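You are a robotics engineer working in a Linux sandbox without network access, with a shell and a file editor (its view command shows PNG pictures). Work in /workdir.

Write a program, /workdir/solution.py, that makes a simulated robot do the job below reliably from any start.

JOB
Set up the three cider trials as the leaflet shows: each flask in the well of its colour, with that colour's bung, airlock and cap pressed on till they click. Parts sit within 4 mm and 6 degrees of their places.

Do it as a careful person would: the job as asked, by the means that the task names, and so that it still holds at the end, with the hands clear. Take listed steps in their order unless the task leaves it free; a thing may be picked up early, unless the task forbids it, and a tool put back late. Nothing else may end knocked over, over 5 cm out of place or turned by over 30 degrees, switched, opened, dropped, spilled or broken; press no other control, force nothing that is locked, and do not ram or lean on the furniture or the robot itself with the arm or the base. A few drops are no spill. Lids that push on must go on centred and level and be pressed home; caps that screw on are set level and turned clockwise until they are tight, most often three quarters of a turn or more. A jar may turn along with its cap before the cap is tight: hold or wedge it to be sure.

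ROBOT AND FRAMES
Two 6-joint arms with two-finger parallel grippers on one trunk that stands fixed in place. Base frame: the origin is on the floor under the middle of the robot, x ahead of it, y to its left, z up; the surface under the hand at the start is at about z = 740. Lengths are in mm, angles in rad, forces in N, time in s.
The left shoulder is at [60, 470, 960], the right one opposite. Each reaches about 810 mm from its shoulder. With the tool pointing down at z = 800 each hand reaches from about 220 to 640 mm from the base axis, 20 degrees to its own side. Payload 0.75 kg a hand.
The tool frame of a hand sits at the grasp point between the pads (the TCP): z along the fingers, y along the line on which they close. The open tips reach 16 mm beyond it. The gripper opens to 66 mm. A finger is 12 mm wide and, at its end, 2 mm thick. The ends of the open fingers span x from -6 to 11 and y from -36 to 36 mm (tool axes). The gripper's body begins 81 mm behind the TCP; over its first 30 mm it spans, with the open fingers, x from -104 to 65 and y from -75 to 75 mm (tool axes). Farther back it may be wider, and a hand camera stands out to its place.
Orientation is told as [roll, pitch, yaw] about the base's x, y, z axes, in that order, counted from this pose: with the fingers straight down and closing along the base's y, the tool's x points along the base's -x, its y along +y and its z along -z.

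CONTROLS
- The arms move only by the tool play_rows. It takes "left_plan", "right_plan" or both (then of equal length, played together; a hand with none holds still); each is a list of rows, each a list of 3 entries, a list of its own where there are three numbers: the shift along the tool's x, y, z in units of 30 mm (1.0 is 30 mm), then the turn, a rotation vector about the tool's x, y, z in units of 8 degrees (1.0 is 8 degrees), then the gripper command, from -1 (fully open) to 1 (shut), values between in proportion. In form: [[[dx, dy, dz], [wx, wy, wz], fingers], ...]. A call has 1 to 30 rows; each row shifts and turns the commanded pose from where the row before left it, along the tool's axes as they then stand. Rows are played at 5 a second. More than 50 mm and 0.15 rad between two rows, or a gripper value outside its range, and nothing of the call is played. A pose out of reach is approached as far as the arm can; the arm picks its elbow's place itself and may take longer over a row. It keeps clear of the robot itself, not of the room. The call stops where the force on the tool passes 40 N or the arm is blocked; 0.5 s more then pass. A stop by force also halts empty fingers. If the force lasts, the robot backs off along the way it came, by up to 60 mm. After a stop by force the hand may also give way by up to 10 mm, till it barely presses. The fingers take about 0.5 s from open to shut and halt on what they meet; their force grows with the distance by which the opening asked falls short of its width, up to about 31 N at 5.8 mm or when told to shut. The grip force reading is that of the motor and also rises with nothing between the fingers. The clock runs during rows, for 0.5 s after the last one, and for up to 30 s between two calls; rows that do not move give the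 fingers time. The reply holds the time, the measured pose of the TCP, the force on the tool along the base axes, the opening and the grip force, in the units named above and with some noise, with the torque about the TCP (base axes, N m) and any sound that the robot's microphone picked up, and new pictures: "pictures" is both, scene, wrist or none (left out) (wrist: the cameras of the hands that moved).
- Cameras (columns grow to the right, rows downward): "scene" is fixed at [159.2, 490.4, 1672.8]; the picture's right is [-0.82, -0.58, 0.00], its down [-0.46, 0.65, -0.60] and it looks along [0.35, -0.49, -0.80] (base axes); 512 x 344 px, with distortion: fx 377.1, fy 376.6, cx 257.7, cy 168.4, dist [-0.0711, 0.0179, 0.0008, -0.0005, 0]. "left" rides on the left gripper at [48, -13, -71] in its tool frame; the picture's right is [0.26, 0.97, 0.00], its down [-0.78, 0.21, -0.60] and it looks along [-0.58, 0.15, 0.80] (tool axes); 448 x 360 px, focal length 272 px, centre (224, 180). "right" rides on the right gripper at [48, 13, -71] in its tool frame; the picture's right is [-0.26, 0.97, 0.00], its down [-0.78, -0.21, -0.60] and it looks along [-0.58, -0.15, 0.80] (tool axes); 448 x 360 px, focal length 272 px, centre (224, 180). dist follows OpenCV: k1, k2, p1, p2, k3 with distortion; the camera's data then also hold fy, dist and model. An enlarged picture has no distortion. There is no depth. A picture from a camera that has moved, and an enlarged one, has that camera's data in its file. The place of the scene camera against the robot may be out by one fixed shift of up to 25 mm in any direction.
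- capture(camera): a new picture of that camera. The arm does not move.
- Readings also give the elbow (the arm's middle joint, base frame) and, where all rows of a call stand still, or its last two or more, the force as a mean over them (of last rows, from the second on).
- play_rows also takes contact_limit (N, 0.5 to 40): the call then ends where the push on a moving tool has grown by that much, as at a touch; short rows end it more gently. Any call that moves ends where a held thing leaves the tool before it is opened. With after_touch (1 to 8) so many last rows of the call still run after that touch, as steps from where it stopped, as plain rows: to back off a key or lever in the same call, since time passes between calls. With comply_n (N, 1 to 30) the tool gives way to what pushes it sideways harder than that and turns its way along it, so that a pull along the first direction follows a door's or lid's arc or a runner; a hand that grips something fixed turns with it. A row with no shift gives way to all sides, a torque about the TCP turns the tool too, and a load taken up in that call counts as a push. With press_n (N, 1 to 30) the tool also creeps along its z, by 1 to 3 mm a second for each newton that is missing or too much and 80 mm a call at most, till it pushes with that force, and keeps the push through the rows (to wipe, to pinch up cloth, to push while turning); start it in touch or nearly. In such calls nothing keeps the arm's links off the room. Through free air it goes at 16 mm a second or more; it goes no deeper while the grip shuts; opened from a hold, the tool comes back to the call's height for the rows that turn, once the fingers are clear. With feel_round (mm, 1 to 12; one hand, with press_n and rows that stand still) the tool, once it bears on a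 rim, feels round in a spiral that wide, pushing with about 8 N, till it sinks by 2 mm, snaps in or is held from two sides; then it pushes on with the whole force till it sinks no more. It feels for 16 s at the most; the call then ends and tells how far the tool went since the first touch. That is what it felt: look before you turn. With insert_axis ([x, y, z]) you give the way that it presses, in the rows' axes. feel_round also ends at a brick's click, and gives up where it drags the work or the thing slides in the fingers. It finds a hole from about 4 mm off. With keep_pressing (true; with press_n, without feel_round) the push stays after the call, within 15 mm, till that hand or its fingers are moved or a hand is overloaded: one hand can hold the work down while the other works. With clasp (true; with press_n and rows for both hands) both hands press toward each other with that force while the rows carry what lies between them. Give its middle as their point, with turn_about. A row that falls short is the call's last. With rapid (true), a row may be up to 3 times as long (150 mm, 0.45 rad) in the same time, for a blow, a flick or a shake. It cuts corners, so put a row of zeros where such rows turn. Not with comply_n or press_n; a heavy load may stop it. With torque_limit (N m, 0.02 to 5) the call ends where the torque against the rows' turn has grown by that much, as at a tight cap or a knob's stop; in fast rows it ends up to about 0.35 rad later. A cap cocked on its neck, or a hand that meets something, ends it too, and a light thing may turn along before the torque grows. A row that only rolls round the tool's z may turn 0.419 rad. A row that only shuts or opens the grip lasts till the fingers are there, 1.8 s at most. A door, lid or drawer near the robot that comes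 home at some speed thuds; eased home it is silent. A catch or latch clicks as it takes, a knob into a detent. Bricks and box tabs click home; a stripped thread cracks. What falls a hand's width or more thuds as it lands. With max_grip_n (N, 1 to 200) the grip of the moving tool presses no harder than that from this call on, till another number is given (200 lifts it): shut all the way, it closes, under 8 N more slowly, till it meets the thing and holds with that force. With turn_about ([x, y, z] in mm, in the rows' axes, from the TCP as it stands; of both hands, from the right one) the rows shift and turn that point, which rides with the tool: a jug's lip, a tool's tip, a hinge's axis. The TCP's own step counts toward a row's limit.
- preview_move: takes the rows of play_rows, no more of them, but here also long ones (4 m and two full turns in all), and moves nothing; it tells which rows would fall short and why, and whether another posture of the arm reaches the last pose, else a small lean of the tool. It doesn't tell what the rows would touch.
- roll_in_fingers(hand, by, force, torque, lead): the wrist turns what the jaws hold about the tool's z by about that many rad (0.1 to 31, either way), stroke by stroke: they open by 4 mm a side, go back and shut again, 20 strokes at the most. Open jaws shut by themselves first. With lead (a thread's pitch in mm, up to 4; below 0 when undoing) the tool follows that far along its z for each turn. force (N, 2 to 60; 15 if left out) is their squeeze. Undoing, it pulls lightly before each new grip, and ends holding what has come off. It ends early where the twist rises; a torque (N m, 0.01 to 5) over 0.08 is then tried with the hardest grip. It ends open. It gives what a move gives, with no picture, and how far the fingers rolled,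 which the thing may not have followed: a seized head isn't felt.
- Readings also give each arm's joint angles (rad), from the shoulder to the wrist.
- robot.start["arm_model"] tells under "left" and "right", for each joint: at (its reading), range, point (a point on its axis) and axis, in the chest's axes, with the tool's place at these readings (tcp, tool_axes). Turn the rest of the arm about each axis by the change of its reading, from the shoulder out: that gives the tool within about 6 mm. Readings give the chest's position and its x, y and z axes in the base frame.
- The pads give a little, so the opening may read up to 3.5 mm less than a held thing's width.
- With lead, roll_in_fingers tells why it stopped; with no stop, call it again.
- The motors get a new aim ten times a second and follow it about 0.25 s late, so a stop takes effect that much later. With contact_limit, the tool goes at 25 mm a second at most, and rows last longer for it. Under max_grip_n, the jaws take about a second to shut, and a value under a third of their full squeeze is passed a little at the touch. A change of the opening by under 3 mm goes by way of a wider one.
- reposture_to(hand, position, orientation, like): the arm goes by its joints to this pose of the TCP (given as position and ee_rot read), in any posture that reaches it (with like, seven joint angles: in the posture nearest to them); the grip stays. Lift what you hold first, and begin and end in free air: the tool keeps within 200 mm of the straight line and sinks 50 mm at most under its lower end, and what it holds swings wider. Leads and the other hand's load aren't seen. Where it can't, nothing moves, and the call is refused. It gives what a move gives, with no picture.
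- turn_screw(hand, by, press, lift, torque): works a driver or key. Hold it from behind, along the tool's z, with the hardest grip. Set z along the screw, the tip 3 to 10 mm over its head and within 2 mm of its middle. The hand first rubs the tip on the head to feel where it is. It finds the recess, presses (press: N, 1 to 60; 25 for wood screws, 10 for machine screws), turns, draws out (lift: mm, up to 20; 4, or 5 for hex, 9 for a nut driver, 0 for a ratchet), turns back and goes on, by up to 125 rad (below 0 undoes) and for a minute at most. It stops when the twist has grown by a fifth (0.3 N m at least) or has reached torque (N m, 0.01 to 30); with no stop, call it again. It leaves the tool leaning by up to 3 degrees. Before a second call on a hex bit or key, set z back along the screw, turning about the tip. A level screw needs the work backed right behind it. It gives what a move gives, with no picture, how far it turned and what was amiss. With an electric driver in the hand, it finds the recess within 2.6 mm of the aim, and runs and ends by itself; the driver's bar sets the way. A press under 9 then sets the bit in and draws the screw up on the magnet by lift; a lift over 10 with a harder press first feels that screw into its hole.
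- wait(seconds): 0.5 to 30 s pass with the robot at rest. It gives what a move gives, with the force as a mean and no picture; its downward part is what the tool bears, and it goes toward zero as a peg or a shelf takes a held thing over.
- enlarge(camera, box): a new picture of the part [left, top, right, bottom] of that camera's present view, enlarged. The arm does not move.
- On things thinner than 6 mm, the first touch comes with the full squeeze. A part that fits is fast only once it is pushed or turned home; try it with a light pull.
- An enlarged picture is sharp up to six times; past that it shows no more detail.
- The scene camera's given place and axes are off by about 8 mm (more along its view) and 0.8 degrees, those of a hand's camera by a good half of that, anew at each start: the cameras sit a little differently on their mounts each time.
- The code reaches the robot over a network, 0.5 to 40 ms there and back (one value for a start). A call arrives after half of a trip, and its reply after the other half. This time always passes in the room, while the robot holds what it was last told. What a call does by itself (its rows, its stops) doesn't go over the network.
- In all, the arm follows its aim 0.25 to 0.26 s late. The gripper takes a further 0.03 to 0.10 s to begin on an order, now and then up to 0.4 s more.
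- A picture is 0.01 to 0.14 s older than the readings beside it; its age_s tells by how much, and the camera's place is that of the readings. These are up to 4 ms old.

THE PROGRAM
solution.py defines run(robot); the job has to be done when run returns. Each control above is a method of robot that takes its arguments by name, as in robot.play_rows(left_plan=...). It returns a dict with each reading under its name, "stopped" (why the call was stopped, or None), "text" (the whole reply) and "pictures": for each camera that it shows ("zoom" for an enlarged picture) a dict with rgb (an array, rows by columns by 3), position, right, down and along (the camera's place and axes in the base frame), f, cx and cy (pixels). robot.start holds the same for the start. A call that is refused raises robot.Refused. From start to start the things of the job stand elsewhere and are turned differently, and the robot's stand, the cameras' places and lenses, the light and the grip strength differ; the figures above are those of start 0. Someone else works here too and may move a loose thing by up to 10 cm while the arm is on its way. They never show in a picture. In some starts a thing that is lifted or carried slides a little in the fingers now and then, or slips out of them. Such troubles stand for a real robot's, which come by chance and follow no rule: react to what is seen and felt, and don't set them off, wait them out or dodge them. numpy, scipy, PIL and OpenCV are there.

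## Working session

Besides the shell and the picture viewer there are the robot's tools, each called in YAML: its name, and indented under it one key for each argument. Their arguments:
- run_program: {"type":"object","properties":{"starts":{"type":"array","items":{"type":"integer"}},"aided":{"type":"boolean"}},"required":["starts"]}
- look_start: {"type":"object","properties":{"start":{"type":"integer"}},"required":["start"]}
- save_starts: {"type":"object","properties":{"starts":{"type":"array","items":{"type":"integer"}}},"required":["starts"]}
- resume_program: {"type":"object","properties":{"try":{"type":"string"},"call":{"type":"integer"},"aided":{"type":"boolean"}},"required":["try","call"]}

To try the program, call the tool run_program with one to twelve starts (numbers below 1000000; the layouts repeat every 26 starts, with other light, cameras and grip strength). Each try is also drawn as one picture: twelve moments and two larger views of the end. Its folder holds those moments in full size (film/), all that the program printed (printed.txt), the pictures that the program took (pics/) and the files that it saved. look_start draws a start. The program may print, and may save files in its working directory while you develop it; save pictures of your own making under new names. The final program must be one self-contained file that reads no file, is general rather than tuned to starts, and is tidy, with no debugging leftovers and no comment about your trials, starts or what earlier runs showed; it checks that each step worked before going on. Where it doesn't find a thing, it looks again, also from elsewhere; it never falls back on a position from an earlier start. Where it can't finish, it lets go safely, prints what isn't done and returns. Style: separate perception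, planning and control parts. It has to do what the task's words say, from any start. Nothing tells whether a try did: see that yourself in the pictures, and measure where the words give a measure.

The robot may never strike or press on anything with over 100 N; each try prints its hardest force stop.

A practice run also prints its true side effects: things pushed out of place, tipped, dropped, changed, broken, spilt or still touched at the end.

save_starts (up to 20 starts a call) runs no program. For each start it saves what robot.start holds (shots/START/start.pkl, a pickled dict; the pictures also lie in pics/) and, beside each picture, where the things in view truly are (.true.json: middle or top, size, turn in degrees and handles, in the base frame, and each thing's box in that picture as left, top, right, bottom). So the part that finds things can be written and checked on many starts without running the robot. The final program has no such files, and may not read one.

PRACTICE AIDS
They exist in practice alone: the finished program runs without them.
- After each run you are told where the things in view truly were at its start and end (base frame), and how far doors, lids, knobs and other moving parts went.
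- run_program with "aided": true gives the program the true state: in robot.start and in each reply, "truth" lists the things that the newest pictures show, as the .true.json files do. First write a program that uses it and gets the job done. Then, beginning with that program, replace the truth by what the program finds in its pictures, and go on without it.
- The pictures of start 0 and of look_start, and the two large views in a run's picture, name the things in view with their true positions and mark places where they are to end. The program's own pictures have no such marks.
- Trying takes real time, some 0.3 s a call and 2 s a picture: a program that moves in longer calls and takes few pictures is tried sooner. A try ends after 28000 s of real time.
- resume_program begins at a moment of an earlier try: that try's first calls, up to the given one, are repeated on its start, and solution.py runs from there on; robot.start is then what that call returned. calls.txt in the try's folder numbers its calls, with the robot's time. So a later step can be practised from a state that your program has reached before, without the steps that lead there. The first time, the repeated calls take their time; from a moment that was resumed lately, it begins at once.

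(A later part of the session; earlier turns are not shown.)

```bash
cd /workdir; cat src/a_geometry.py; cat src/c_world.py
```

```text
"""Sets up the three cider trials: flasks into their wells, then bungs, airlocks and caps.

The parts of this file, in order:
  geometry    poses, convex solids, the shapes of the things and of the hand, arm kinematics
  perception  outlines found in the hand cameras' pictures, and a filter that estimates from
              them where the things are and how far the arms' readings are off
  planning    grasps, places to set a thing down, viewpoints and collision-free paths
  control     arm moves with friction fed forward, grips and presses
  job         the leaflet's steps, each one checked before the next

Lengths are in mm, angles in rad, forces in N. A pose is a 4 x 4 matrix.
"""
import contextlib
import functools
import itertools
import re
from dataclasses import dataclass, field

import cv2
import numpy as np
from scipy import ndimage
from scipy.sparse.csgraph import dijkstra
from scipy.spatial import ConvexHull
from scipy.spatial.transform import Rotation

# ======================================================================================
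# Geometry
# ======================================================================================

DEG = np.pi / 180
UP = np.array([0.0, 0.0, 1.0])
GRAVITY = 9.81
TABLE = 740.0
TABLE_AREA = ((190.0, 860.0), (-720.0, 720.0))
HANDS = ("left", "right")
SIDE = {"left": 1, "right": -1}
COLOURS = ("green", "red", "blue")
FINGERS_DOWN = np.diag([-1.0, 1.0, -1.0])
FULL_OPENING = 66.0


def other(hand):
    return HANDS[1 - HANDS.index(hand)]


def norm(vector):
    return float(np.linalg.norm(vector))


def rotation(vector):
    return cv2.Rodrigues(np.asarray(vector, float))[0]


def rotation_vector(matrix):
    return Rotation.from_matrix(matrix[:3, :3]).as_rotvec()


def turn_about(axis, angles):
    """Rotation matrices about a coordinate axis."""
    i, j = (axis + 1) % 3, (axis + 2) % 3
    matrices = np.zeros(np.shape(angles) + (3, 3))
    matrices[..., axis, axis] = 1
    matrices[..., i, i] = matrices[..., j, j] = np.cos(angles)
    matrices[..., j, i] = np.sin(angles)
    matrices[..., i, j] = -matrices[..., j, i]
    return matrices


turn_x, turn_y, turn_z = (functools.partial(turn_about, axis) for axis in range(3))


def make_pose(position=np.zeros(3), axes=np.eye(3)):
    pose = np.zeros(np.broadcast_shapes(np.shape(position)[:-1], axes.shape[:-2]) + (4, 4))
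    pose[..., :3, :3], pose[..., :3, 3], pose[..., 3, 3] = axes, position, 1
    return pose


def inverse(pose):
    return make_pose(-pose[:3, :3].T @ pose[:3, 3], pose[:3, :3].T)


def transform(pose, points):
    return points @ pose[:3, :3].T + pose[:3, 3]


def shifted(pose, shift):
    return make_pose(pose[..., :3, 3] + shift, pose[..., :3, :3])


def blend(start, end, share):
    turn = rotation(share * rotation_vector(end @ inverse(start)))
    return make_pose(start[:3, 3] + share * (end[:3, 3] - start[:3, 3]), turn @ start[:3, :3])


def angle_between(a, b):
    return float(np.arctan2(norm(np.cross(a, b)), a @ b))


def shortest_turn(a, b):
    """The rotation that takes direction a to direction b."""
    axis = np.cross(a, b)
    return rotation(axis / max(norm(axis), 1e-9) * angle_between(a, b))


def leaning(azimuth, tilt):
    """Tool axes with the fingers leaning from straight down towards the azimuth."""
    return turn_z(azimuth) @ turn_y(-tilt) @ FINGERS_DOWN


def tipped(azimuth, tilt):
    """Axes of a thing whose z is tipped from the vertical towards the azimuth; on its side, its y is up."""
    return turn_z(azimuth + np.pi / 2) @ turn_x(tilt)


def is_lying(pose):
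    return abs(pose[2, 2]) < 0.7


def azimuth_of(vector):
    return float(np.arctan2(vector[1], vector[0]))


def circle(radius, z, count):
    angles = np.linspace(0, 2 * np.pi, count, endpoint=False)
    return np.stack([radius * np.cos(angles), radius * np.sin(angles), np.full(count, z)], axis=1)


def revolved(profile, count=16):
    return np.vstack([circle(radius, z, count) for radius, z in profile])


def box(xs, ys, zs):
    return np.array(list(itertools.product(xs, ys, zs)), float)


class Solid:
    """A convex body, given by its corners."""

    def __init__(self, corners, planes=None):
        if planes is None:
            planes = np.unique(ConvexHull(corners).equations.round(5), axis=0)
        self.corners, self.planes = corners, planes
        self.centre = corners.mean(axis=0)
        self.radius = np.linalg.norm(corners - self.centre, axis=1).max()
        self.top = corners[:, 2].max()

    def at(self, pose):
        normals = self.planes[:, :3] @ pose[:3, :3].T
        offsets = self.planes[:, 3] - normals @ pose[:3, 3]
        return Solid(transform(pose, self.corners), np.column_stack([normals, offsets]))

    def grown(self, margin):
        return Solid(self.corners, self.planes - [0, 0, 0, margin])

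    def distance(self, points):
        return (points @ self.planes[:, :3].T + self.planes[:, 3]).max(axis=1)

    def hides(self, eye, points, margin):
        """Which lines of sight pass through the body grown by the margin."""
        start = self.planes[:, :3] @ eye + self.planes[:, 3] - margin
        slope = (points - eye) @ self.planes[:, :3].T
        crossing = -start / np.where(np.abs(slope) < 1e-9, 1e-9, slope)
        enter = np.where(slope < 0, crossing, 0).max(axis=1)
        leave = np.where(slope >= 0, crossing, 1).min(axis=1)
        return np.maximum(enter, 0) < np.minimum(leave, 1)

    def surface(self, spacing):
        """Points spread over the faces, about the given distance apart."""
        points = [self.corners]
        for a, b, c in self.corners[ConvexHull(self.corners).simplices]:
            steps = int(np.ceil(max(norm(a - b), norm(b - c), norm(c - a)) / spacing * 2))
            points += [[a + (b - a) * i / steps + (c - a) * j / steps]
                       for i in range(steps + 1) for j in range(steps + 1 - i)]
        points = np.vstack(points)
        _, first = np.unique(np.round(points / spacing), axis=0, return_index=True)
        return points[np.union1d(first, np.arange(len(self.corners)))]


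class Shape:
    """A kind of thing, with z along its axis from its foot: its body and its coloured parts."""

    def __init__(self, body, marks=(), height=0.0, width=0.0, mass=0.0):
        self.body = [Solid(corners) for corners in body]
        self.marks = list(marks)
        self.height, self.width, self.mass = height, width, mass
        self.skin = np.vstack([solid.surface(12) for solid in self.body] or [np.zeros((1, 3))])


PLUG, HEAD = [(10.5, 0), (12.4, 6), (12.4, 15)], [(17, 15), (17, 28), (16, 29)]
STEM, COLLAR = [(3, 0), (3.8, 4), (3.8, 14)], [(7.8, 14), (7.8, 30)]
CUP, BELL = [(8, 30), (16, 34.5), (16, 76)], [(10.5, 44), (10.5, 61), (8.5, 64)]
LID = [(19.5, 0), (19.5, 14.5), (18.5, 16)]
BELLY, NECK = [(40, 0), (40, 80), (18, 98)], [(18, 98), (18, 130)]
BAND_RADIUS, BAND_HEIGHTS, FOAM_HEIGHT = 40.2, (35.0, 60.0), 73.0
RING_RADII = (44.3, 50.4)
BLOCK = box((-26, 26), (-10, 10), (-85, 85))
LEAFLET_WIDTH, LEAFLET_HEIGHT, LEAFLET_DEPTH, LEAFLET_LEAN = 420.0, 265.0, 193.0, 27 * DEG
RACK_HEIGHT, RACK_REACH, WELL_DEPTH = 32.5, 58.0, 22.5

SHAPES = {
    "flask": Shape([revolved(BELLY), revolved(NECK)],
                   [revolved([(BAND_RADIUS, z) for z in BAND_HEIGHTS], 36)], 130, 36, 0.5),
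    "bung": Shape([revolved(PLUG), revolved(HEAD)],
                  [revolved(PLUG, 36), revolved(HEAD, 36)], 29, 34, 0.02),
    "airlock": Shape([revolved(STEM), revolved(COLLAR), revolved(CUP)],
                     [revolved(STEM, 24), revolved(COLLAR, 24)], 76, 32, 0.02),
    "cap": Shape([revolved(LID)], [revolved(LID, 36)], 16, 39, 0.01),
    "well": Shape([], [circle(RING_RADII[1], 0, 36)]),
    "stand": Shape([BLOCK], [BLOCK]),
}
PARTS = ("bung", "airlock", "cap")
STACK = ("flask",) + PARTS
# The tilts (degrees) in which each kind of thing comes to rest on a level floor; the usual one is first.
RESTING_TILTS = {"flask": (0,), "bung": (0, 68, 90, 180), "airlock": (90, 180), "cap": (0, 90, 180),
                 "well": (0,), "stand": (90,)}
SEAT_HEIGHT = {"flask": -WELL_DEPTH, "bung": 116.5, "airlock": 14.5, "cap": 66.0}
SEAT_DEPTH = {"flask": WELL_DEPTH, "bung": 13.5, "airlock": 14.5, "cap": 10.0}


def rest_height(kind, pose):
    """How high over its floor the origin of a thing lies that is turned like the pose."""
    return RACK_HEIGHT if kind == "well" else -(SHAPES[kind].skin @ pose[2, :3]).min()


def resting_pose(kind, position, azimuth=0.0, floor=TABLE, tilt=None):
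    axes = tipped(azimuth, (RESTING_TILTS[kind][0] if tilt is None else tilt) * DEG)
    return make_pose([position[0], position[1], floor + rest_height(kind, axes)], axes)


def come_to_rest(kind, pose, floor=TABLE):
    """The resting pose that is most like the given one."""
    tilt = min(RESTING_TILTS[kind], key=lambda tilt: abs(tilt * DEG - angle_between(pose[:3, 2], UP)))
    return resting_pose(kind, pose[:3, 3], azimuth_of(pose[:3, 2]), floor, tilt)


def azimuths_for(tilt, count):
    """The directions that are worth trying for a round thing with that tilt."""
    return np.arange(count if 0 < tilt < 180 else 1) * 2 * np.pi / count


# The hand in its tool frame. A finger is given from its pad outwards, along +y.
TIP_Z, TIP_X = 14.7, (-0.3, 9.1)
FINGER_END = np.array([(x, y, TIP_Z) for x in TIP_X for y in (-0.35, 2.6)]
                      + [(-12.6, 2.6, -24), (20.5, 2.6, -24), (-12.6, 17.3, -24), (17.5, 17.3, -24)])
FINGER_ROOT = np.vstack([FINGER_END[4:], box((-29, 31), (3, 28), (-50, -58)),
                         box((-24, 24), (3, 26), (-80,))])
FINGER = [Solid(FINGER_END), Solid(FINGER_ROOT)]
HAND_BODY = [Solid(corners) for corners in (
    box((-25, 25), (-75, 75), (-102, -80)),
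    box((-28, 28), (-26, 26), (-225, -102)),
    np.vstack([box((-104, -70), (-25, 25), (-135, -104)), box((-60, -25), (-25, 25), (-146, -120))]),
    np.vstack([box((44, 68), (-27, 27), (-82,)), box((56,), (-27, 27), (-94, -70)),
               box((25,), (-10, 10), (-98, -88))]))]
FINGER_SKIN = np.vstack([FINGER[0].surface(6), FINGER[1].surface(14)])
BODY_SKIN = np.vstack([solid.surface(16) for solid in HAND_BODY])
FOREARM_RADIUS = 38.0


def finger_frames(opening):
    """The frames of the two fingers in the tool frame; the second one is mirrored."""
    return [make_pose([0, side * opening / 2, 0], np.diag([1.0, side, 1.0])) for side in (1, -1)]


def finger_solids(tool, opening):
    return [solid.at(tool @ frame) for frame in finger_frames(opening) for solid in FINGER]


def finger_skin(opening):
    skin = FINGER_SKIN + [0, opening / 2, 0]
    return np.vstack([skin, skin * [1, -1, 1]])


def backed_out(tool, distance):
    """The tool raised along its pads, so that open fingers slide past what lies between them."""
    way = UP - tool[..., 2, 1:2] * tool[..., :3, 1]
    return shifted(tool, distance * way / (np.linalg.norm(way, axis=-1, keepdims=True) + 1e-9))


OPEN_HAND_SKIN = np.vstack([finger_skin(FULL_OPENING), BODY_SKIN])


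class Kinematics:
    """One arm. Joints: waist, shoulder, elbow, forearm roll, wrist pitch, wrist roll."""

    TOOL_AXES = np.array([[0.0, 0, 1], [0, 1, 0], [-1, 0, 0]])
    JOINTS = [0, 1, 3, 4, 5, 6]
    END_MARGINS = np.array([0.1, 0.02, 0.1, 0.1, 0.1, 0.1])
    LEAST_WRIST_BEND = 0.22
    LEAST_ELBOW_BEND = 0.26
    MOST_FOREARM_ROLL = 2.0

    def __init__(self, model, chest):
        points = np.array(model["point"]) + chest
        self.shoulder = points[1]
        upper_arm = points[3] - points[1]
        self.upper, self.fore = norm(upper_arm), norm(points[5] - points[3])
        self.hand = norm(np.array(model["tcp"]) + chest - points[5])
        mirror = np.sign(model["axis"][0][2])
        self.signs = np.array([mirror, 1, 1, mirror, 1, mirror])
        waist, shoulder = self.from_reading(model["at"])[:2]
        self.crank = np.arctan2(upper_arm @ turn_z(waist)[:, 0], upper_arm[2]) - shoulder
        ranges = np.sort(np.array(model["range"])[self.JOINTS] * self.signs[:, None], axis=1)
        self.low, self.high = ranges[:, 0] + self.END_MARGINS, ranges[:, 1] - self.END_MARGINS
        self.low[2], self.low[4] = self.crank + self.LEAST_ELBOW_BEND, self.LEAST_WRIST_BEND
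        self.low[3], self.high[3] = -self.MOST_FOREARM_ROLL, self.MOST_FOREARM_ROLL

    def from_reading(self, angles):
        return np.array(angles)[self.JOINTS] * self.signs

    def links(self, q):
        """The elbow, the wrist, the forearm's axes and the tool's pose."""
        waist = turn_z(q[..., 0])
        elbow = self.shoulder + (waist @ turn_y(q[..., 1] + self.crank))[..., 2] * self.upper
        forearm = waist @ turn_y(q[..., 1] + q[..., 2] - np.pi / 2)
        wrist = elbow + forearm[..., 0] * self.fore
        axes = forearm @ turn_x(q[..., 3]) @ turn_y(q[..., 4]) @ turn_x(q[..., 5]) @ self.TOOL_AXES
        return elbow, wrist, forearm, make_pose(wrist + axes[..., 2] * self.hand, axes)

    def forward(self, q):
        return self.links(q)[3]

    def solve(self, tools):
        """Joint angles with the elbow up and the wrist bent down; NaN where a pose is too far."""
        to_wrist = tools[..., :3, 3] - tools[..., :3, 2] * self.hand - self.shoulder
        span = np.linalg.norm(to_wrist, axis=-1)
        span = np.where((span > 100) & (span < self.upper + self.fore), span, np.nan)
        bend = np.arccos((span ** 2 - self.upper ** 2 - self.fore ** 2) / (2 * self.upper * self.fore))
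        lift = np.arctan2(self.fore * np.sin(bend), self.upper + self.fore * np.cos(bend))
        waist, elbow = np.arctan2(to_wrist[..., 1], to_wrist[..., 0]), bend + self.crank
        shoulder = np.arccos(to_wrist[..., 2] / span) - lift - self.crank
        forearm = turn_z(waist) @ turn_y(shoulder + elbow - np.pi / 2)
        m = np.swapaxes(forearm, -1, -2) @ tools[..., :3, :3] @ self.TOOL_AXES.T
        return np.stack([waist, shoulder, elbow, np.arctan2(m[..., 1, 0], -m[..., 2, 0]),
                         np.arccos(np.clip(m[..., 0, 0], -1, 1)), np.arctan2(m[..., 0, 1], m[..., 0, 2])], axis=-1)

    def allows(self, q, slack=0.0):
        """Whether postures keep clear of the joints' ends and of singularities."""
        return np.all((q >= self.low - slack) & (q <= self.high + slack), axis=-1)

    def strain(self, q, pressing):
        """How ill postures suit fine work: stretched, near a singularity, or soft in the forearm's roll."""
        stretched = np.maximum(0.6 - (q[..., 2] - self.crank), 0) / 0.34
        straight_wrist = np.maximum(0.5 - q[..., 4], 0) / 0.28
        sway = np.abs(np.sin(q[..., 3]) * np.sin(q[..., 4]))
        return (0.6 * stretched ** 2 + 0.6 * straight_wrist ** 2 + (4 if pressing else 0.5) * sway
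                + 0.2 * q[..., 3] ** 2 + 0.05 * q[..., 5] ** 2)

    def efforts(self, postures, lever=200):
        """How far the hand moves from each posture to the next; a turn counts as at the end of the lever."""
        tools = self.forward(postures)
        cosines = ((tools[1:, ..., :3, :3] * tools[:-1, ..., :3, :3]).sum(axis=(-1, -2)) - 1) / 2
< truncated lines 352-634 >
...f tool is None else tool, arm.state.opening)
        return Scene(scene.solids + fingers, scene.same_colour)

    # ---- changes of place

    def carry_over(self, thing, place, source, active, spread):
        """Gives the thing the source's pose, and an uncertainty that follows the source's."""
        base = source(self.estimate.x)

        def change(x):
            after = source(x)
            return np.concatenate([after[:3, 3] - base[:3, 3], rotation_vector(inverse(base) @ after)[:2]])

        self.estimate.derive(thing.numbers, change, active, spread)
        thing.place, thing.base = place, base

    def loosen(self, thing, changes):
        """Allows for independent changes of a thing's pose, one in each row."""
        self.estimate.cov[np.ix_(thing.numbers, thing.numbers)] += changes.T @ changes

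    def may_have_slid(self, thing, shift, turn):
        """A held thing can slide along the pads and swing about the line between them."""
        swing = turn * np.append(np.cross([0, 1, 0], self.local_pose(thing)[:3, 3]), [0, 1])
        self.loosen(thing, np.vstack([np.diag([shift, 0, shift, 0, 0]), swing]))

    def may_have_shifted(self, colour):
        """A flask has some play in its well."""
        self.loosen(self.things["flask", colour], np.diag([1.0, 1.0, 0, 0.1 * DEG, 0.1 * DEG]))

    def grasped(self, thing, hand, square):
        """The fingers have shut on the thing. A square grip centres it; any other may also have turned it."""
        arm = self.arms[hand]
        before = inverse(arm.tool()) @ self.pose(thing)
        spin = make_pose(axes=turn_z(np.arctan2(-before[1, 0], before[1, 1])))
        spread = [0.7, 10, 0.7, 0.3, 1.5 * DEG] if square else [3, 6, 3, 8 * DEG, 8 * DEG]
        self.carry_over(thing, hand, lambda x: inverse(arm.tool(x)) @ self.pose(thing, x) @ spin,
                        np.union1d(arm.numbers, thing.numbers), spread)
        if square:
            self.estimate.update(lambda x: self.local_pose(thing, x)[1, 2:] / [0.6 * DEG, 0.4], thing.numbers)

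    def released(self, thing, place):
        """The thing has been let go of where the hand held it, on the table or on its stack."""
        pose = self.pose(thing)
        spin = make_pose(axes=turn_z(np.arctan2(-pose[2, 0], pose[2, 1]) if is_lying(pose) else 0.0))
        self.carry_over(thing, place, lambda x: self.pose(thing, x) @ spin, self.numbers(thing),
                        [2, 2, 3, 3 * DEG, 3 * DEG])
        thing.trust = 2
        if not thing.is_fast:
            rest = come_to_rest(thing.kind, pose) if place == "table" else make_pose(self.seat(thing)[:3, 3])
            held_fast = [2, 3] if is_lying(pose) else [0, 1, 3]
            spread = np.array([0.2 * DEG] * 3 + [0.6])
            self.estimate.update(lambda x: ((self.pose(thing, x) - rest)[2] / spread)[held_fast], thing.numbers)

    def heard_click(self):
        for part in filter(None, map(self.held_by, HANDS)):
            if part.kind in PARTS and norm(self.off_seat(part)) < SEAT_DEPTH[part.kind] + 5:
                part.clicked = True

    def lost(self, thing):
        thing.last_seen, thing.place, thing.clicked = self.pose(thing)[:3, 3], None, False
        thing.last_seen[2] = TABLE

    # ---- pictures

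    @contextlib.contextmanager
    def looking_back(self):
        """Lets the arms be put where they were for earlier pictures, and brings them back after."""
        now = {hand: arm.state for hand, arm in self.arms.items()}
        yield
        self.recall(now)

    def recall(self, states):
        for hand, state in states.items():
            self.arms[hand].take(state)

    def review(self, pictures, things=None):
        with self.looking_back():
            for picture in pictures:
                self.recall(picture.states)
                self.observe(picture, things)

    def calibrate_camera(self, pictures):
        """Finds a camera's colour cast, and its place on the hand from the fingers, which stay dark."""
        first, arm = pictures[0], self.arms[pictures[0].hand]
        arm.gains = white_balance([picture.rgb for picture in pictures])
        darkest = cv2.GaussianBlur(np.max([p.rgb for p in pictures], axis=(0, 3)) / np.float32(255), (0, 0), 0.6)
        before = self.estimate.x.copy(), self.estimate.cov.copy()
        for reach in (40, 30, 20, 12, 8, 5, 3, 2):
            points, normals, edges = finger_edges(darkest, first, arm.mount(), reach)
            self.estimate.x, self.estimate.cov = before[0].copy(), before[1].copy()
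            self.estimate.update(
                lambda x: ((first.project(arm.mount(x), points) - edges) * normals).sum(axis=1) / (0.3 * reach),
                arm.mounting)

    def locate_leaflet(self, pictures):
        shots = []
        with self.looking_back():
            for picture in pictures:
                self.recall(picture.states)
                shots.append((picture, self.arms[picture.hand].camera()))
        self.leaflet = find_leaflet(triangulate(shots), self.rack_middle())

    def fuse(self, thing, sighting, picture, gate):
        """Takes a sighting into the filter. An outline's errors are far from independent."""
        arm, count = self.arms[picture.hand], len(sighting.points)
        noise = np.hypot(0.5, 0.25 * sighting.scale) * np.sqrt(max(count / 12, 1))
        swelling = np.hypot(0.4, 0.25 * sighting.scale)
        common = 1 - 1 / np.sqrt(1 + count * (swelling / noise) ** 2)
        turn = self.pose(thing)[:3, :3].T @ sighting.pose[:3, :3]
        points = sighting.points @ (shortest_turn(turn[:, 2], UP) @ turn).T

        def residuals(x):
            pixels = picture.project(arm.camera(x), transform(self.pose(thing, x), points))
            off = ((pixels - sighting.edges) * sighting.normals).sum(axis=1)
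            return (off - common * off.mean()) / noise

        return self.estimate.update(residuals, np.union1d(arm.numbers, self.numbers(thing)), gate)

    def spread_in(self, thing, picture):
        """How far the thing may be from where the picture's camera expects it."""
        arm, pose = self.arms[picture.hand], self.pose(thing)
        camera = arm.camera()

        def change(x):
            seen = camera @ inverse(arm.camera(x)) @ self.pose(thing, x)
            return np.concatenate([seen[:3, 3] - pose[:3, 3], rotation_vector(inverse(pose) @ seen)[:2]])

        active = np.union1d(arm.numbers, self.numbers(thing))
        slopes = self.estimate.slopes(change, active, self.estimate.x)[1]
        return np.sqrt(np.diag(slopes @ self.estimate.cov[np.ix_(active, active)] @ slopes.T))

    def share_in_sight(self, thing, hand, tool=None, lens=None, scene=None):
        """How much of a thing's outline a hand's camera should see."""
        arm = self.arms[hand]
        camera = (arm.tool() if tool is None else tool) @ arm.mount()
        scene = self.with_fingers(scene or self.scene_for(thing, hand), hand, tool)
        return outline(thing.kind, self.pose(thing), lens or arm.lens, camera, scene)[2].mean()

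    def track(self, thing, picture):
        """The thing's outline near where it should be, or None."""
        spread = 1.5 * self.spread_in(thing, picture) + [1, 1, 1, 0.01, 0.01]
        scene = self.with_fingers(self.scene_for(thing, picture.hand), picture.hand)
        sighting = fit_outline(thing.kind, thing.colour, self.pose(thing), spread, np.clip(2 * spread[:3].max(), 4, 20),
                               picture, self.arms[picture.hand].camera(), scene)
        good = sighting and sighting.match > MATCH_TO_TRACK[thing.kind] and sighting.in_sight > 0.25
        return sighting if good else None

    def seems_there(self, thing, picture):
        """Whether a part whose outline cannot be fitted shows its colour where it should be."""
        scene = self.with_fingers(self.scene_for(thing, picture.hand), picture.hand)
        return thing.kind in PARTS and shows_colour(thing.kind, thing.colour, self.pose(thing), picture,
                                                    self.arms[picture.hand].camera(), scene)

    def has_left(self, flask, picture):
        """Whether a picture from close above shows that a flask is no longer in its place."""
        arm = self.arms[picture.hand]
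        picture.sort_colours(arm.gains)
        return foam_is_elsewhere(self.pose(flask), picture, arm.camera())

    def fits_in(self, thing, pose):
        """Whether a thing could lie there without cutting into anything that is as sure to be there."""
        if thing.kind == "well":
            return on_table(pose[:3, 3])
        skin = transform(pose, thing.shape.skin)
        neighbours = self.known("flask") if thing.kind == "flask" else self.known()
        solids = self.furniture() + [solid for neighbour in neighbours if neighbour is not thing
                                     for solid in self.solids_of(neighbour)]
        return on_table(pose[:3, 3]) and all(solid.distance(skin).min() > -7 for solid in solids)

    def guesses(self, thing, mask, picture, camera):
        if thing.kind == "flask":
            return flask_guesses(mask, picture, camera)
        if thing.kind not in PARTS:
            return template_guesses(thing.kind, mask, picture, camera)
        tilts = RESTING_TILTS[thing.kind][:None if thing.may_have_tumbled else 1]
        return [guess for floor in [TABLE] + [ledge.top for ledge in self.ledges()]
                for guess in part_guesses(thing.kind, tilts, floor, mask, picture, camera)
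                if floor in (TABLE, self.floor_under(thing.kind, guess))]

    def looks_right(self, thing, sighting, picture):
        """Whether what lies within a sighted outline suits the thing."""
        camera = self.arms[picture.hand].camera()
        if thing.kind in ("bung", "cap"):
            verdict = end_looks_right(sighting, picture, camera, thing.may_have_tumbled and sighting.clear)
            return verdict if verdict is not None else thing.kind == "bung" or not thing.may_have_tumbled
        return thing.kind != "flask" or shows_foam(sighting, picture, camera)

    def candidates(self, thing, picture):
        """Sightings, good or poor, of what may be the thing anywhere on the table; the best first."""
        arm = self.arms[picture.hand]
        camera, scene = arm.camera(), self.with_fingers(self.scene_for(thing, picture.hand), picture.hand)
        mask = picture.masks[thing.colour].copy()
        for mark in scene.same_colour + (
                [solid.corners for solid in self.rack()] if thing.kind == "stand" else []):
            if np.all((mark - camera[:3, 3]) @ camera[:3, 2] > 20):
                corners = picture.project(camera, mark)
                cv2.fillConvexPoly(mask, corners[hull_order(corners)].astype(np.int32), 0)
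        guesses = self.guesses(thing, mask, picture, camera)
        doubt = 3 if thing.kind == "well" else 1
        reach = {"flask": 20, "stand": 14, "airlock": 7}.get(thing.kind, 10)
        sightings = []
        for guess in guesses:
            spread = resting_spread(guess, 20, 4 * doubt, 1.5 * DEG * doubt)
            sighting = fit_outline(thing.kind, thing.colour, guess, spread, reach, picture, camera, scene)
            if sighting and self.fits_in(thing, sighting.pose) and self.looks_right(thing, sighting, picture):
                sightings.append(sighting)
        return sorted(sightings, key=lambda sighting: -sighting.score)

    def best_find(self, thing, picture):
        return next((sighting for sighting in self.candidates(thing, picture) if sighting.convincing), None)

    def is_outdone(self, thing, sighting, picture):
        """Whether a bung or cap that may have tumbled suits a clear picture better when it lies another way."""
        if not (thing.kind in ("bung", "cap") and thing.place == "table" and thing.may_have_tumbled and sighting.clear):
            return False
        rival = self.best_find(thing, picture)
        return (bool(rival) and angle_between(rival.pose[:3, 2], sighting.pose[:3, 2]) > 0.3
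                and (rival.match > sighting.match + 0.06 or not self.looks_right(thing, sighting, picture)))

    def discover(self, thing, sighting, picture):
        """Takes a thing as resting on the table where it was sighted."""
        if thing.place == "table" and angle_between(sighting.pose[:3, 2], self.pose(thing)[:3, 2]) < 0.3:
            if self.fuse(thing, sighting, picture, gate=25):
                return True
        floor = self.floor_under(thing.kind, sighting.pose)
        thing.place, thing.base = "table", come_to_rest(thing.kind, sighting.pose, floor)
        height, tilt = (1.0, 2 * DEG) if thing.kind == "airlock" or floor > TABLE else (0.4, 0.2 * DEG)
        if thing.kind in PARTS and is_lying(thing.base):
            height, tilt = 1.0, 2 * DEG
        if thing.kind == "airlock" and sighting.pose[2, 2] > 0.7:
            thing.base, height = make_pose(sighting.pose[:3, 3]), 5.0
        self.estimate.fade(thing.numbers, 0.0, resting_spread(thing.base, 30, height, tilt))
        if not self.fuse(thing, sighting, picture, gate=40):
            self.lost(thing)
            return False
        thing.trust = 0
        for neighbour in self.known(*PARTS) if thing.kind == "flask" else ():
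            if neighbour.place == "table" and not self.fits_in(neighbour, self.pose(neighbour)):
                self.lost(neighbour)
        return True

    def observe(self, picture, things=None):
        """Updates what the picture shows; tells for each thing if it was seen, missing or unclear (None)."""
        picture.sort_colours(self.arms[picture.hand].gains)
        things = list(self.things.values()) if things is None else things
        result, doubtful = dict.fromkeys(things), [thing for thing in things if not thing.place]
        for thing in [thing for thing in things if thing.place]:
            expected = self.share_in_sight(thing, picture.hand, lens=picture)
            if expected < 0.3:
                continue
            sighting = self.track(thing, picture)
            if sighting and not self.is_outdone(thing, sighting, picture) and self.fuse(thing, sighting, picture, 40):
                result[thing] = True
            elif expected > 0.6:
                result[thing] = None if self.seems_there(thing, picture) else False
                if thing.place == "table":
                    doubtful.append(thing)
        for thing in doubtful:
            if found := self.best_find(thing, picture):
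                result[thing] = self.discover(thing, found, picture)
        for thing, seen in result.items():
            if seen is not None and thing.place:
                thing.trust = min(thing.trust + (1 if seen else -1), 3)
                if thing.trust <= 0 and thing.place == "table":
                    self.lost(thing)
        return result


def read_pose(reply, hand):
    axes = Rotation.from_euler("xyz", reply[f"{hand}_ee_rot"]).as_matrix() @ FINGERS_DOWN
    return make_pose(reply[f"{hand}_position"], axes)
```

```bash
cd /workdir; sed -n 345,380p src/a_geometry.py; sed -n 1,262p src/c_world.py
```

```text
        return (0.6 * stretched ** 2 + 0.6 * straight_wrist ** 2 + (4 if pressing else 0.5) * sway
                + 0.2 * q[..., 3] ** 2 + 0.05 * q[..., 5] ** 2)

    def efforts(self, postures, lever=200):
        """How far the hand moves from each posture to the next; a turn counts as at the end of the lever."""
        tools = self.forward(postures)
        cosines = ((tools[1:, ..., :3, :3] * tools[:-1, ..., :3, :3]).sum(axis=(-1, -2)) - 1) / 2
        shifts = np.linalg.norm(np.diff(tools[..., :3, 3], axis=0), axis=-1)
        return np.maximum(shifts, lever * np.arccos(cosines.clip(-1, 1)))

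    def effort(self, a, b):
        return self.efforts(np.linspace(a, b, 4)).sum(axis=0)

    def gravity(self, q, load):
        """Rough torques (N m) of the arm's weight and of a load (kg) about the joints."""
        elbow, wrist, forearm, tool = self.links(q)
        masses = [(0.8, (self.shoulder + elbow) / 2), (0.7, (elbow + wrist) / 2),
                  (0.8, tool[..., :3, 3] - 120 * tool[..., :3, 2]), (load, tool[..., :3, 3])]
        joints = [(forearm[..., 1], self.shoulder, 0), (forearm[..., 1], elbow, 1),
                  (forearm[..., 0], wrist, 2), ((forearm @ turn_x(q[..., 3]))[..., 1], wrist, 2)]
        torques = np.zeros(q.shape)
        for j, (axis, pivot, first) in enumerate(joints, start=1):
            lever = sum(mass * (centre - pivot) for mass, centre in masses[first:])
            torques[..., j] = GRAVITY / 1000 * (lever[..., 0] * axis[..., 1] - lever[..., 1] * axis[..., 0])
        return torques

    def forearm_solid(self, q):
        elbow, _, forearm, _ = self.links(q)
        sides = (-FOREARM_RADIUS, FOREARM_RADIUS)
        return Solid(transform(make_pose(elbow, forearm), box((-40, self.fore), sides, sides)))


class Filter:
    """An iterated Kalman filter over blocks of numbers."""

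    def __init__(self):
        self.x, self.cov = np.zeros(0), np.zeros((0, 0))

    def add(self, spread):
        block = np.arange(len(self.x), len(self.x) + len(spread))
        self.x = np.pad(self.x, (0, len(spread)))
        self.cov = np.pad(self.cov, (0, len(spread)))
        self.fade(block, 0.0, spread)
        return block

    def fade(self, block, keep, spread):
        """Keeps that share of what is known of a block and lets the rest start anew."""
        self.x[block] *= keep
        self.cov[block] *= keep
        self.cov[:, block] *= keep
        self.cov[block, block] += (1 - keep ** 2) * np.square(spread)

    def slopes(self, function, active, x):
        value = function(x)
        columns = []
        for index in active:
            moved = x.copy()
            moved[index] += 1e-4
            columns.append((function(moved) - value) / 1e-4)
        return value, np.column_stack(columns)

    def derive(self, block, function, active, spread):
        """Makes a block a function of the active numbers, plus fresh noise."""
        value, slopes = self.slopes(function, active, self.x)
        step = np.eye(len(self.x))
        step[block] = 0
        step[np.ix_(block, active)] = slopes
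        self.x[block] = value
        self.cov = step @ self.cov @ step.T
        self.cov[block, block] += np.square(spread)

    def update(self, residuals, active, gate=np.inf):
        """Takes in whitened residuals unless they contradict what is known by more than the gate."""
        prior = self.cov[np.ix_(active, active)]
        weight = np.linalg.inv(prior)
        change, x = np.zeros(len(active)), self.x.copy()
        for _ in range(3):
            value, slopes = self.slopes(residuals, active, x)
            posterior = np.linalg.inv(weight + slopes.T @ slopes)
            change = posterior @ slopes.T @ (slopes @ change - value)
            x[active] = self.x[active] + change
        if change @ weight @ change > gate:
            return False
        gain = self.cov[:, active] @ weight
        self.x += gain @ change
        self.cov += gain @ (posterior - prior) @ gain.T
        self.cov = (self.cov + self.cov.T) / 2
        return True


@dataclass
class ArmState:
    """What an arm's motors read, and the mass that it carries."""
    q: np.ndarray
    opening: float
    torques: np.ndarray


class ArmModel:
    """Where a hand and its camera truly are, given the readings and the filter's numbers."""

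    DRIFT = np.array([1.3, 1.3, 1.3, 0.25 * DEG, 0.25 * DEG, 0.25 * DEG])

    def __init__(self, kinematics, lens, mount, estimate):
        self.kinematics, self.lens, self.nominal_mount, self.estimate = kinematics, lens, mount, estimate
        self.gains = np.ones(3)
        self.offsets = estimate.add(np.array([0.6, 0.6, 0.8, 2.5, 2.5, 2.5]) * DEG)
        self.flex = estimate.add([1e-5, 0.002, 0.002, 0.012, 0.012, 1e-5])
        self.drift = estimate.add(self.DRIFT)
        self.fingers = estimate.add([1.0, 1.0, 1.0])
        self.mounting = estimate.add([4, 4, 4, 0.4 * DEG, 0.4 * DEG, 0.4 * DEG])
        self.numbers = np.arange(self.offsets[0], self.mounting[-1] + 1)
        self.state = None

    def take(self, state):
        """Takes a new reading; the part of the error that no joint explains fades with travel."""
        if self.state is not None:
            travel = np.abs(state.q - self.state.q).sum() / 1.2
            travel += np.abs(state.torques - self.state.torques).sum() / 8
            self.estimate.fade(self.drift, np.exp(-travel), self.DRIFT)
        self.state = state

    def tool(self, x=None):
        x, state = self.estimate.x if x is None else x, self.state
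        pose = self.kinematics.forward(state.q + x[self.offsets] + x[self.flex] * state.torques)
        drift = x[self.drift]
        return make_pose(transform(pose, x[self.fingers]) + drift[:3], rotation(drift[3:]) @ pose[:3, :3])

    def mount(self, x=None):
        change = (self.estimate.x if x is None else x)[self.mounting]
        return make_pose(self.nominal_mount[:3, 3] + change[:3], rotation(change[3:]) @ self.nominal_mount[:3, :3])

    def camera(self, x=None):
        return self.tool(x) @ self.mount(x)

    def posture(self, tools):
        """True postures for the poses; NaN where the arm should not go."""
        q = self.kinematics.solve(tools)
        return np.where(self.kinematics.allows(q - self.estimate.x[self.offsets])[..., None], q, np.nan)

    def reading_for(self, tools, load):
        """The joint readings with which the hand will truly be at the poses."""
        x = self.estimate.x
        axes = rotation(-x[self.drift][3:]) @ tools[..., :3, :3]
        q = self.kinematics.solve(make_pose(tools[..., :3, 3] - x[self.drift][:3] - axes @ x[self.fingers], axes))
        return q - x[self.offsets] - x[self.flex] * self.kinematics.gravity(q, load)


@dataclass(eq=False)
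class Thing:
    """A thing of the job. Its place is None (unknown), "table", "stack" or the hand that holds it."""
    kind: str
    colour: str
    numbers: np.ndarray
    base: np.ndarray = None
    place: str = None
    last_seen: np.ndarray = None
    trust: int = 0
    clicked: bool = False

    @property
    def shape(self):
        return SHAPES[self.kind]

    @property
    def is_fast(self):
        return self.clicked and self.place == "stack"

    @property
    def may_have_tumbled(self):
        return self.last_seen is not None

    def __str__(self):
        return f"{self.colour} {self.kind}"


class World:
    """All that is known of the arms and the things, kept up to date from the pictures."""

    def __init__(self, start):
        self.estimate = Filter()
        self.arms = {}
        for hand in HANDS:
            kinematics = Kinematics(start["arm_model"][hand], np.array(start["chest position"]))
            data = start["pictures"][hand]
            axes = Rotation.from_matrix(np.column_stack([data["right"], data["down"], data["along"]]))
            mount = inverse(read_pose(start, hand)) @ make_pose(data["position"], axes.as_matrix())
            self.arms[hand] = ArmModel(kinematics, Lens(data), mount, self.estimate)
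        names = [(kind, colour) for kind in ("well",) + STACK for colour in COLOURS] + [("stand", "wood")]
        self.things = {name: Thing(*name, self.estimate.add(np.ones(5))) for name in names}
        self.leaflet = None
        self.mishaps = []

    # ---- where things are

    def known(self, *kinds):
        return [t for t in self.things.values() if t.place and (not kinds or t.kind in kinds)]

    def held_by(self, hand):
        return next((t for t in self.things.values() if t.place == hand), None)

    def load(self, hand):
        held = self.held_by(hand)
        return held.shape.mass if held else 0.0

    def carried_skin(self, hand):
        """Points on what a hand holds, in its tool frame."""
        held = self.held_by(hand)
        return transform(self.local_pose(held), held.shape.skin) if held else np.zeros((0, 3))

    def support(self, thing):
        """The thing on which this one is to sit."""
        return self.things[(("well",) + STACK)[STACK.index(thing.kind)], thing.colour]

    def local_pose(self, thing, x=None):
        return nudged(thing.base, (self.estimate.x if x is None else x)[thing.numbers])

    def pose(self, thing, x=None):
        if thing.is_fast:
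            return self.seat(thing, x)
        local = self.local_pose(thing, x)
        return self.arms[thing.place].tool(x) @ local if thing.place in HANDS else local

    def numbers(self, thing):
        """The filter's numbers on which the thing's pose depends."""
        if thing.is_fast:
            return self.numbers(self.support(thing))
        return np.union1d(thing.numbers, self.arms[thing.place].numbers) if thing.place in HANDS else thing.numbers

    def seat(self, thing, x=None):
        """The pose of the thing when it is home, on its support or where that is to be."""
        below = self.support(thing)
        under = self.pose(below, x) if below.kind == "well" or below.place == "stack" else self.seat(below, x)
        return make_pose(transform(under, UP * SEAT_HEIGHT[thing.kind]), under[:3, :3])

    def off_seat(self, thing):
        return self.pose(thing)[:3, 3] - self.seat(thing)[:3, 3]

    def mark_centre(self, thing):
        return transform(self.pose(thing), thing.shape.marks[-1].mean(axis=0))

    def solids_of(self, thing, pose=None):
        pose = self.pose(thing) if pose is None else pose
        return [solid.at(pose) for solid in thing.shape.body]

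    def rack(self):
        wells = [self.pose(well)[:3, 3] for well in self.known("well")]
        if len(wells) < 2:
            return []
        axes = turn_z(azimuth_of(wells[-1] - wells[-2]))
        sides = (-RACK_REACH, RACK_REACH)
        around = box(sides, sides, (-RACK_HEIGHT, -1.5)) @ axes.T
        return [Solid(np.vstack([well * [1, 1, 0] + (TABLE + RACK_HEIGHT) * UP + around for well in wells]))]

    def rack_middle(self):
        return np.mean([self.pose(well)[:3, 3] for well in self.known("well")], axis=0)

    def furniture(self):
        return self.rack() + ([self.leaflet] if self.leaflet else [])

    def ledges(self):
        """What a small part may rest on besides the table."""
        return self.rack() + [solid for stand in self.known("stand") for solid in self.solids_of(stand)]

    def floor_under(self, kind, pose):
        """The height of what a thing in that pose seems to rest on."""
        middle = transform(pose, UP * SHAPES[kind].height / 2)
        floors = [ledge.top for ledge in self.ledges() if kind in PARTS
                  and ledge.distance(np.array([[*middle[:2], ledge.top - 1]]))[0] < 8]
        return min([TABLE] + floors, key=lambda floor: abs(floor + rest_height(kind, pose) - pose[2, 3]))

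    def arm_solids(self, hand):
        arm = self.arms[hand]
        return (finger_solids(arm.tool(), arm.state.opening) + [solid.at(arm.tool()) for solid in HAND_BODY]
                + [arm.kinematics.forearm_solid(arm.state.q)])

    def scene_for(self, thing, hand):
        """What may hide the thing from a hand's camera, but for that hand's own fingers."""
        solids = self.arm_solids(other(hand)) + (self.furniture() if thing.kind != "well" else [])
        marks = []
        for neighbour in self.known():
            if neighbour is not thing:
                solids += self.solids_of(neighbour)
                if neighbour.colour == thing.colour and neighbour.kind not in ("well", "flask"):
                    marks += [transform(self.pose(neighbour), mark) for mark in neighbour.shape.marks]
        return Scene(solids, marks)

    def with_fingers(self, scene, hand, tool=None):
        arm = self.arms[hand]
        fingers = finger_solids(arm.tool() if tool is None else tool, arm.state.opening)
        return Scene(scene.solids + fingers, scene.same_colour)

    # ---- changes of place
```

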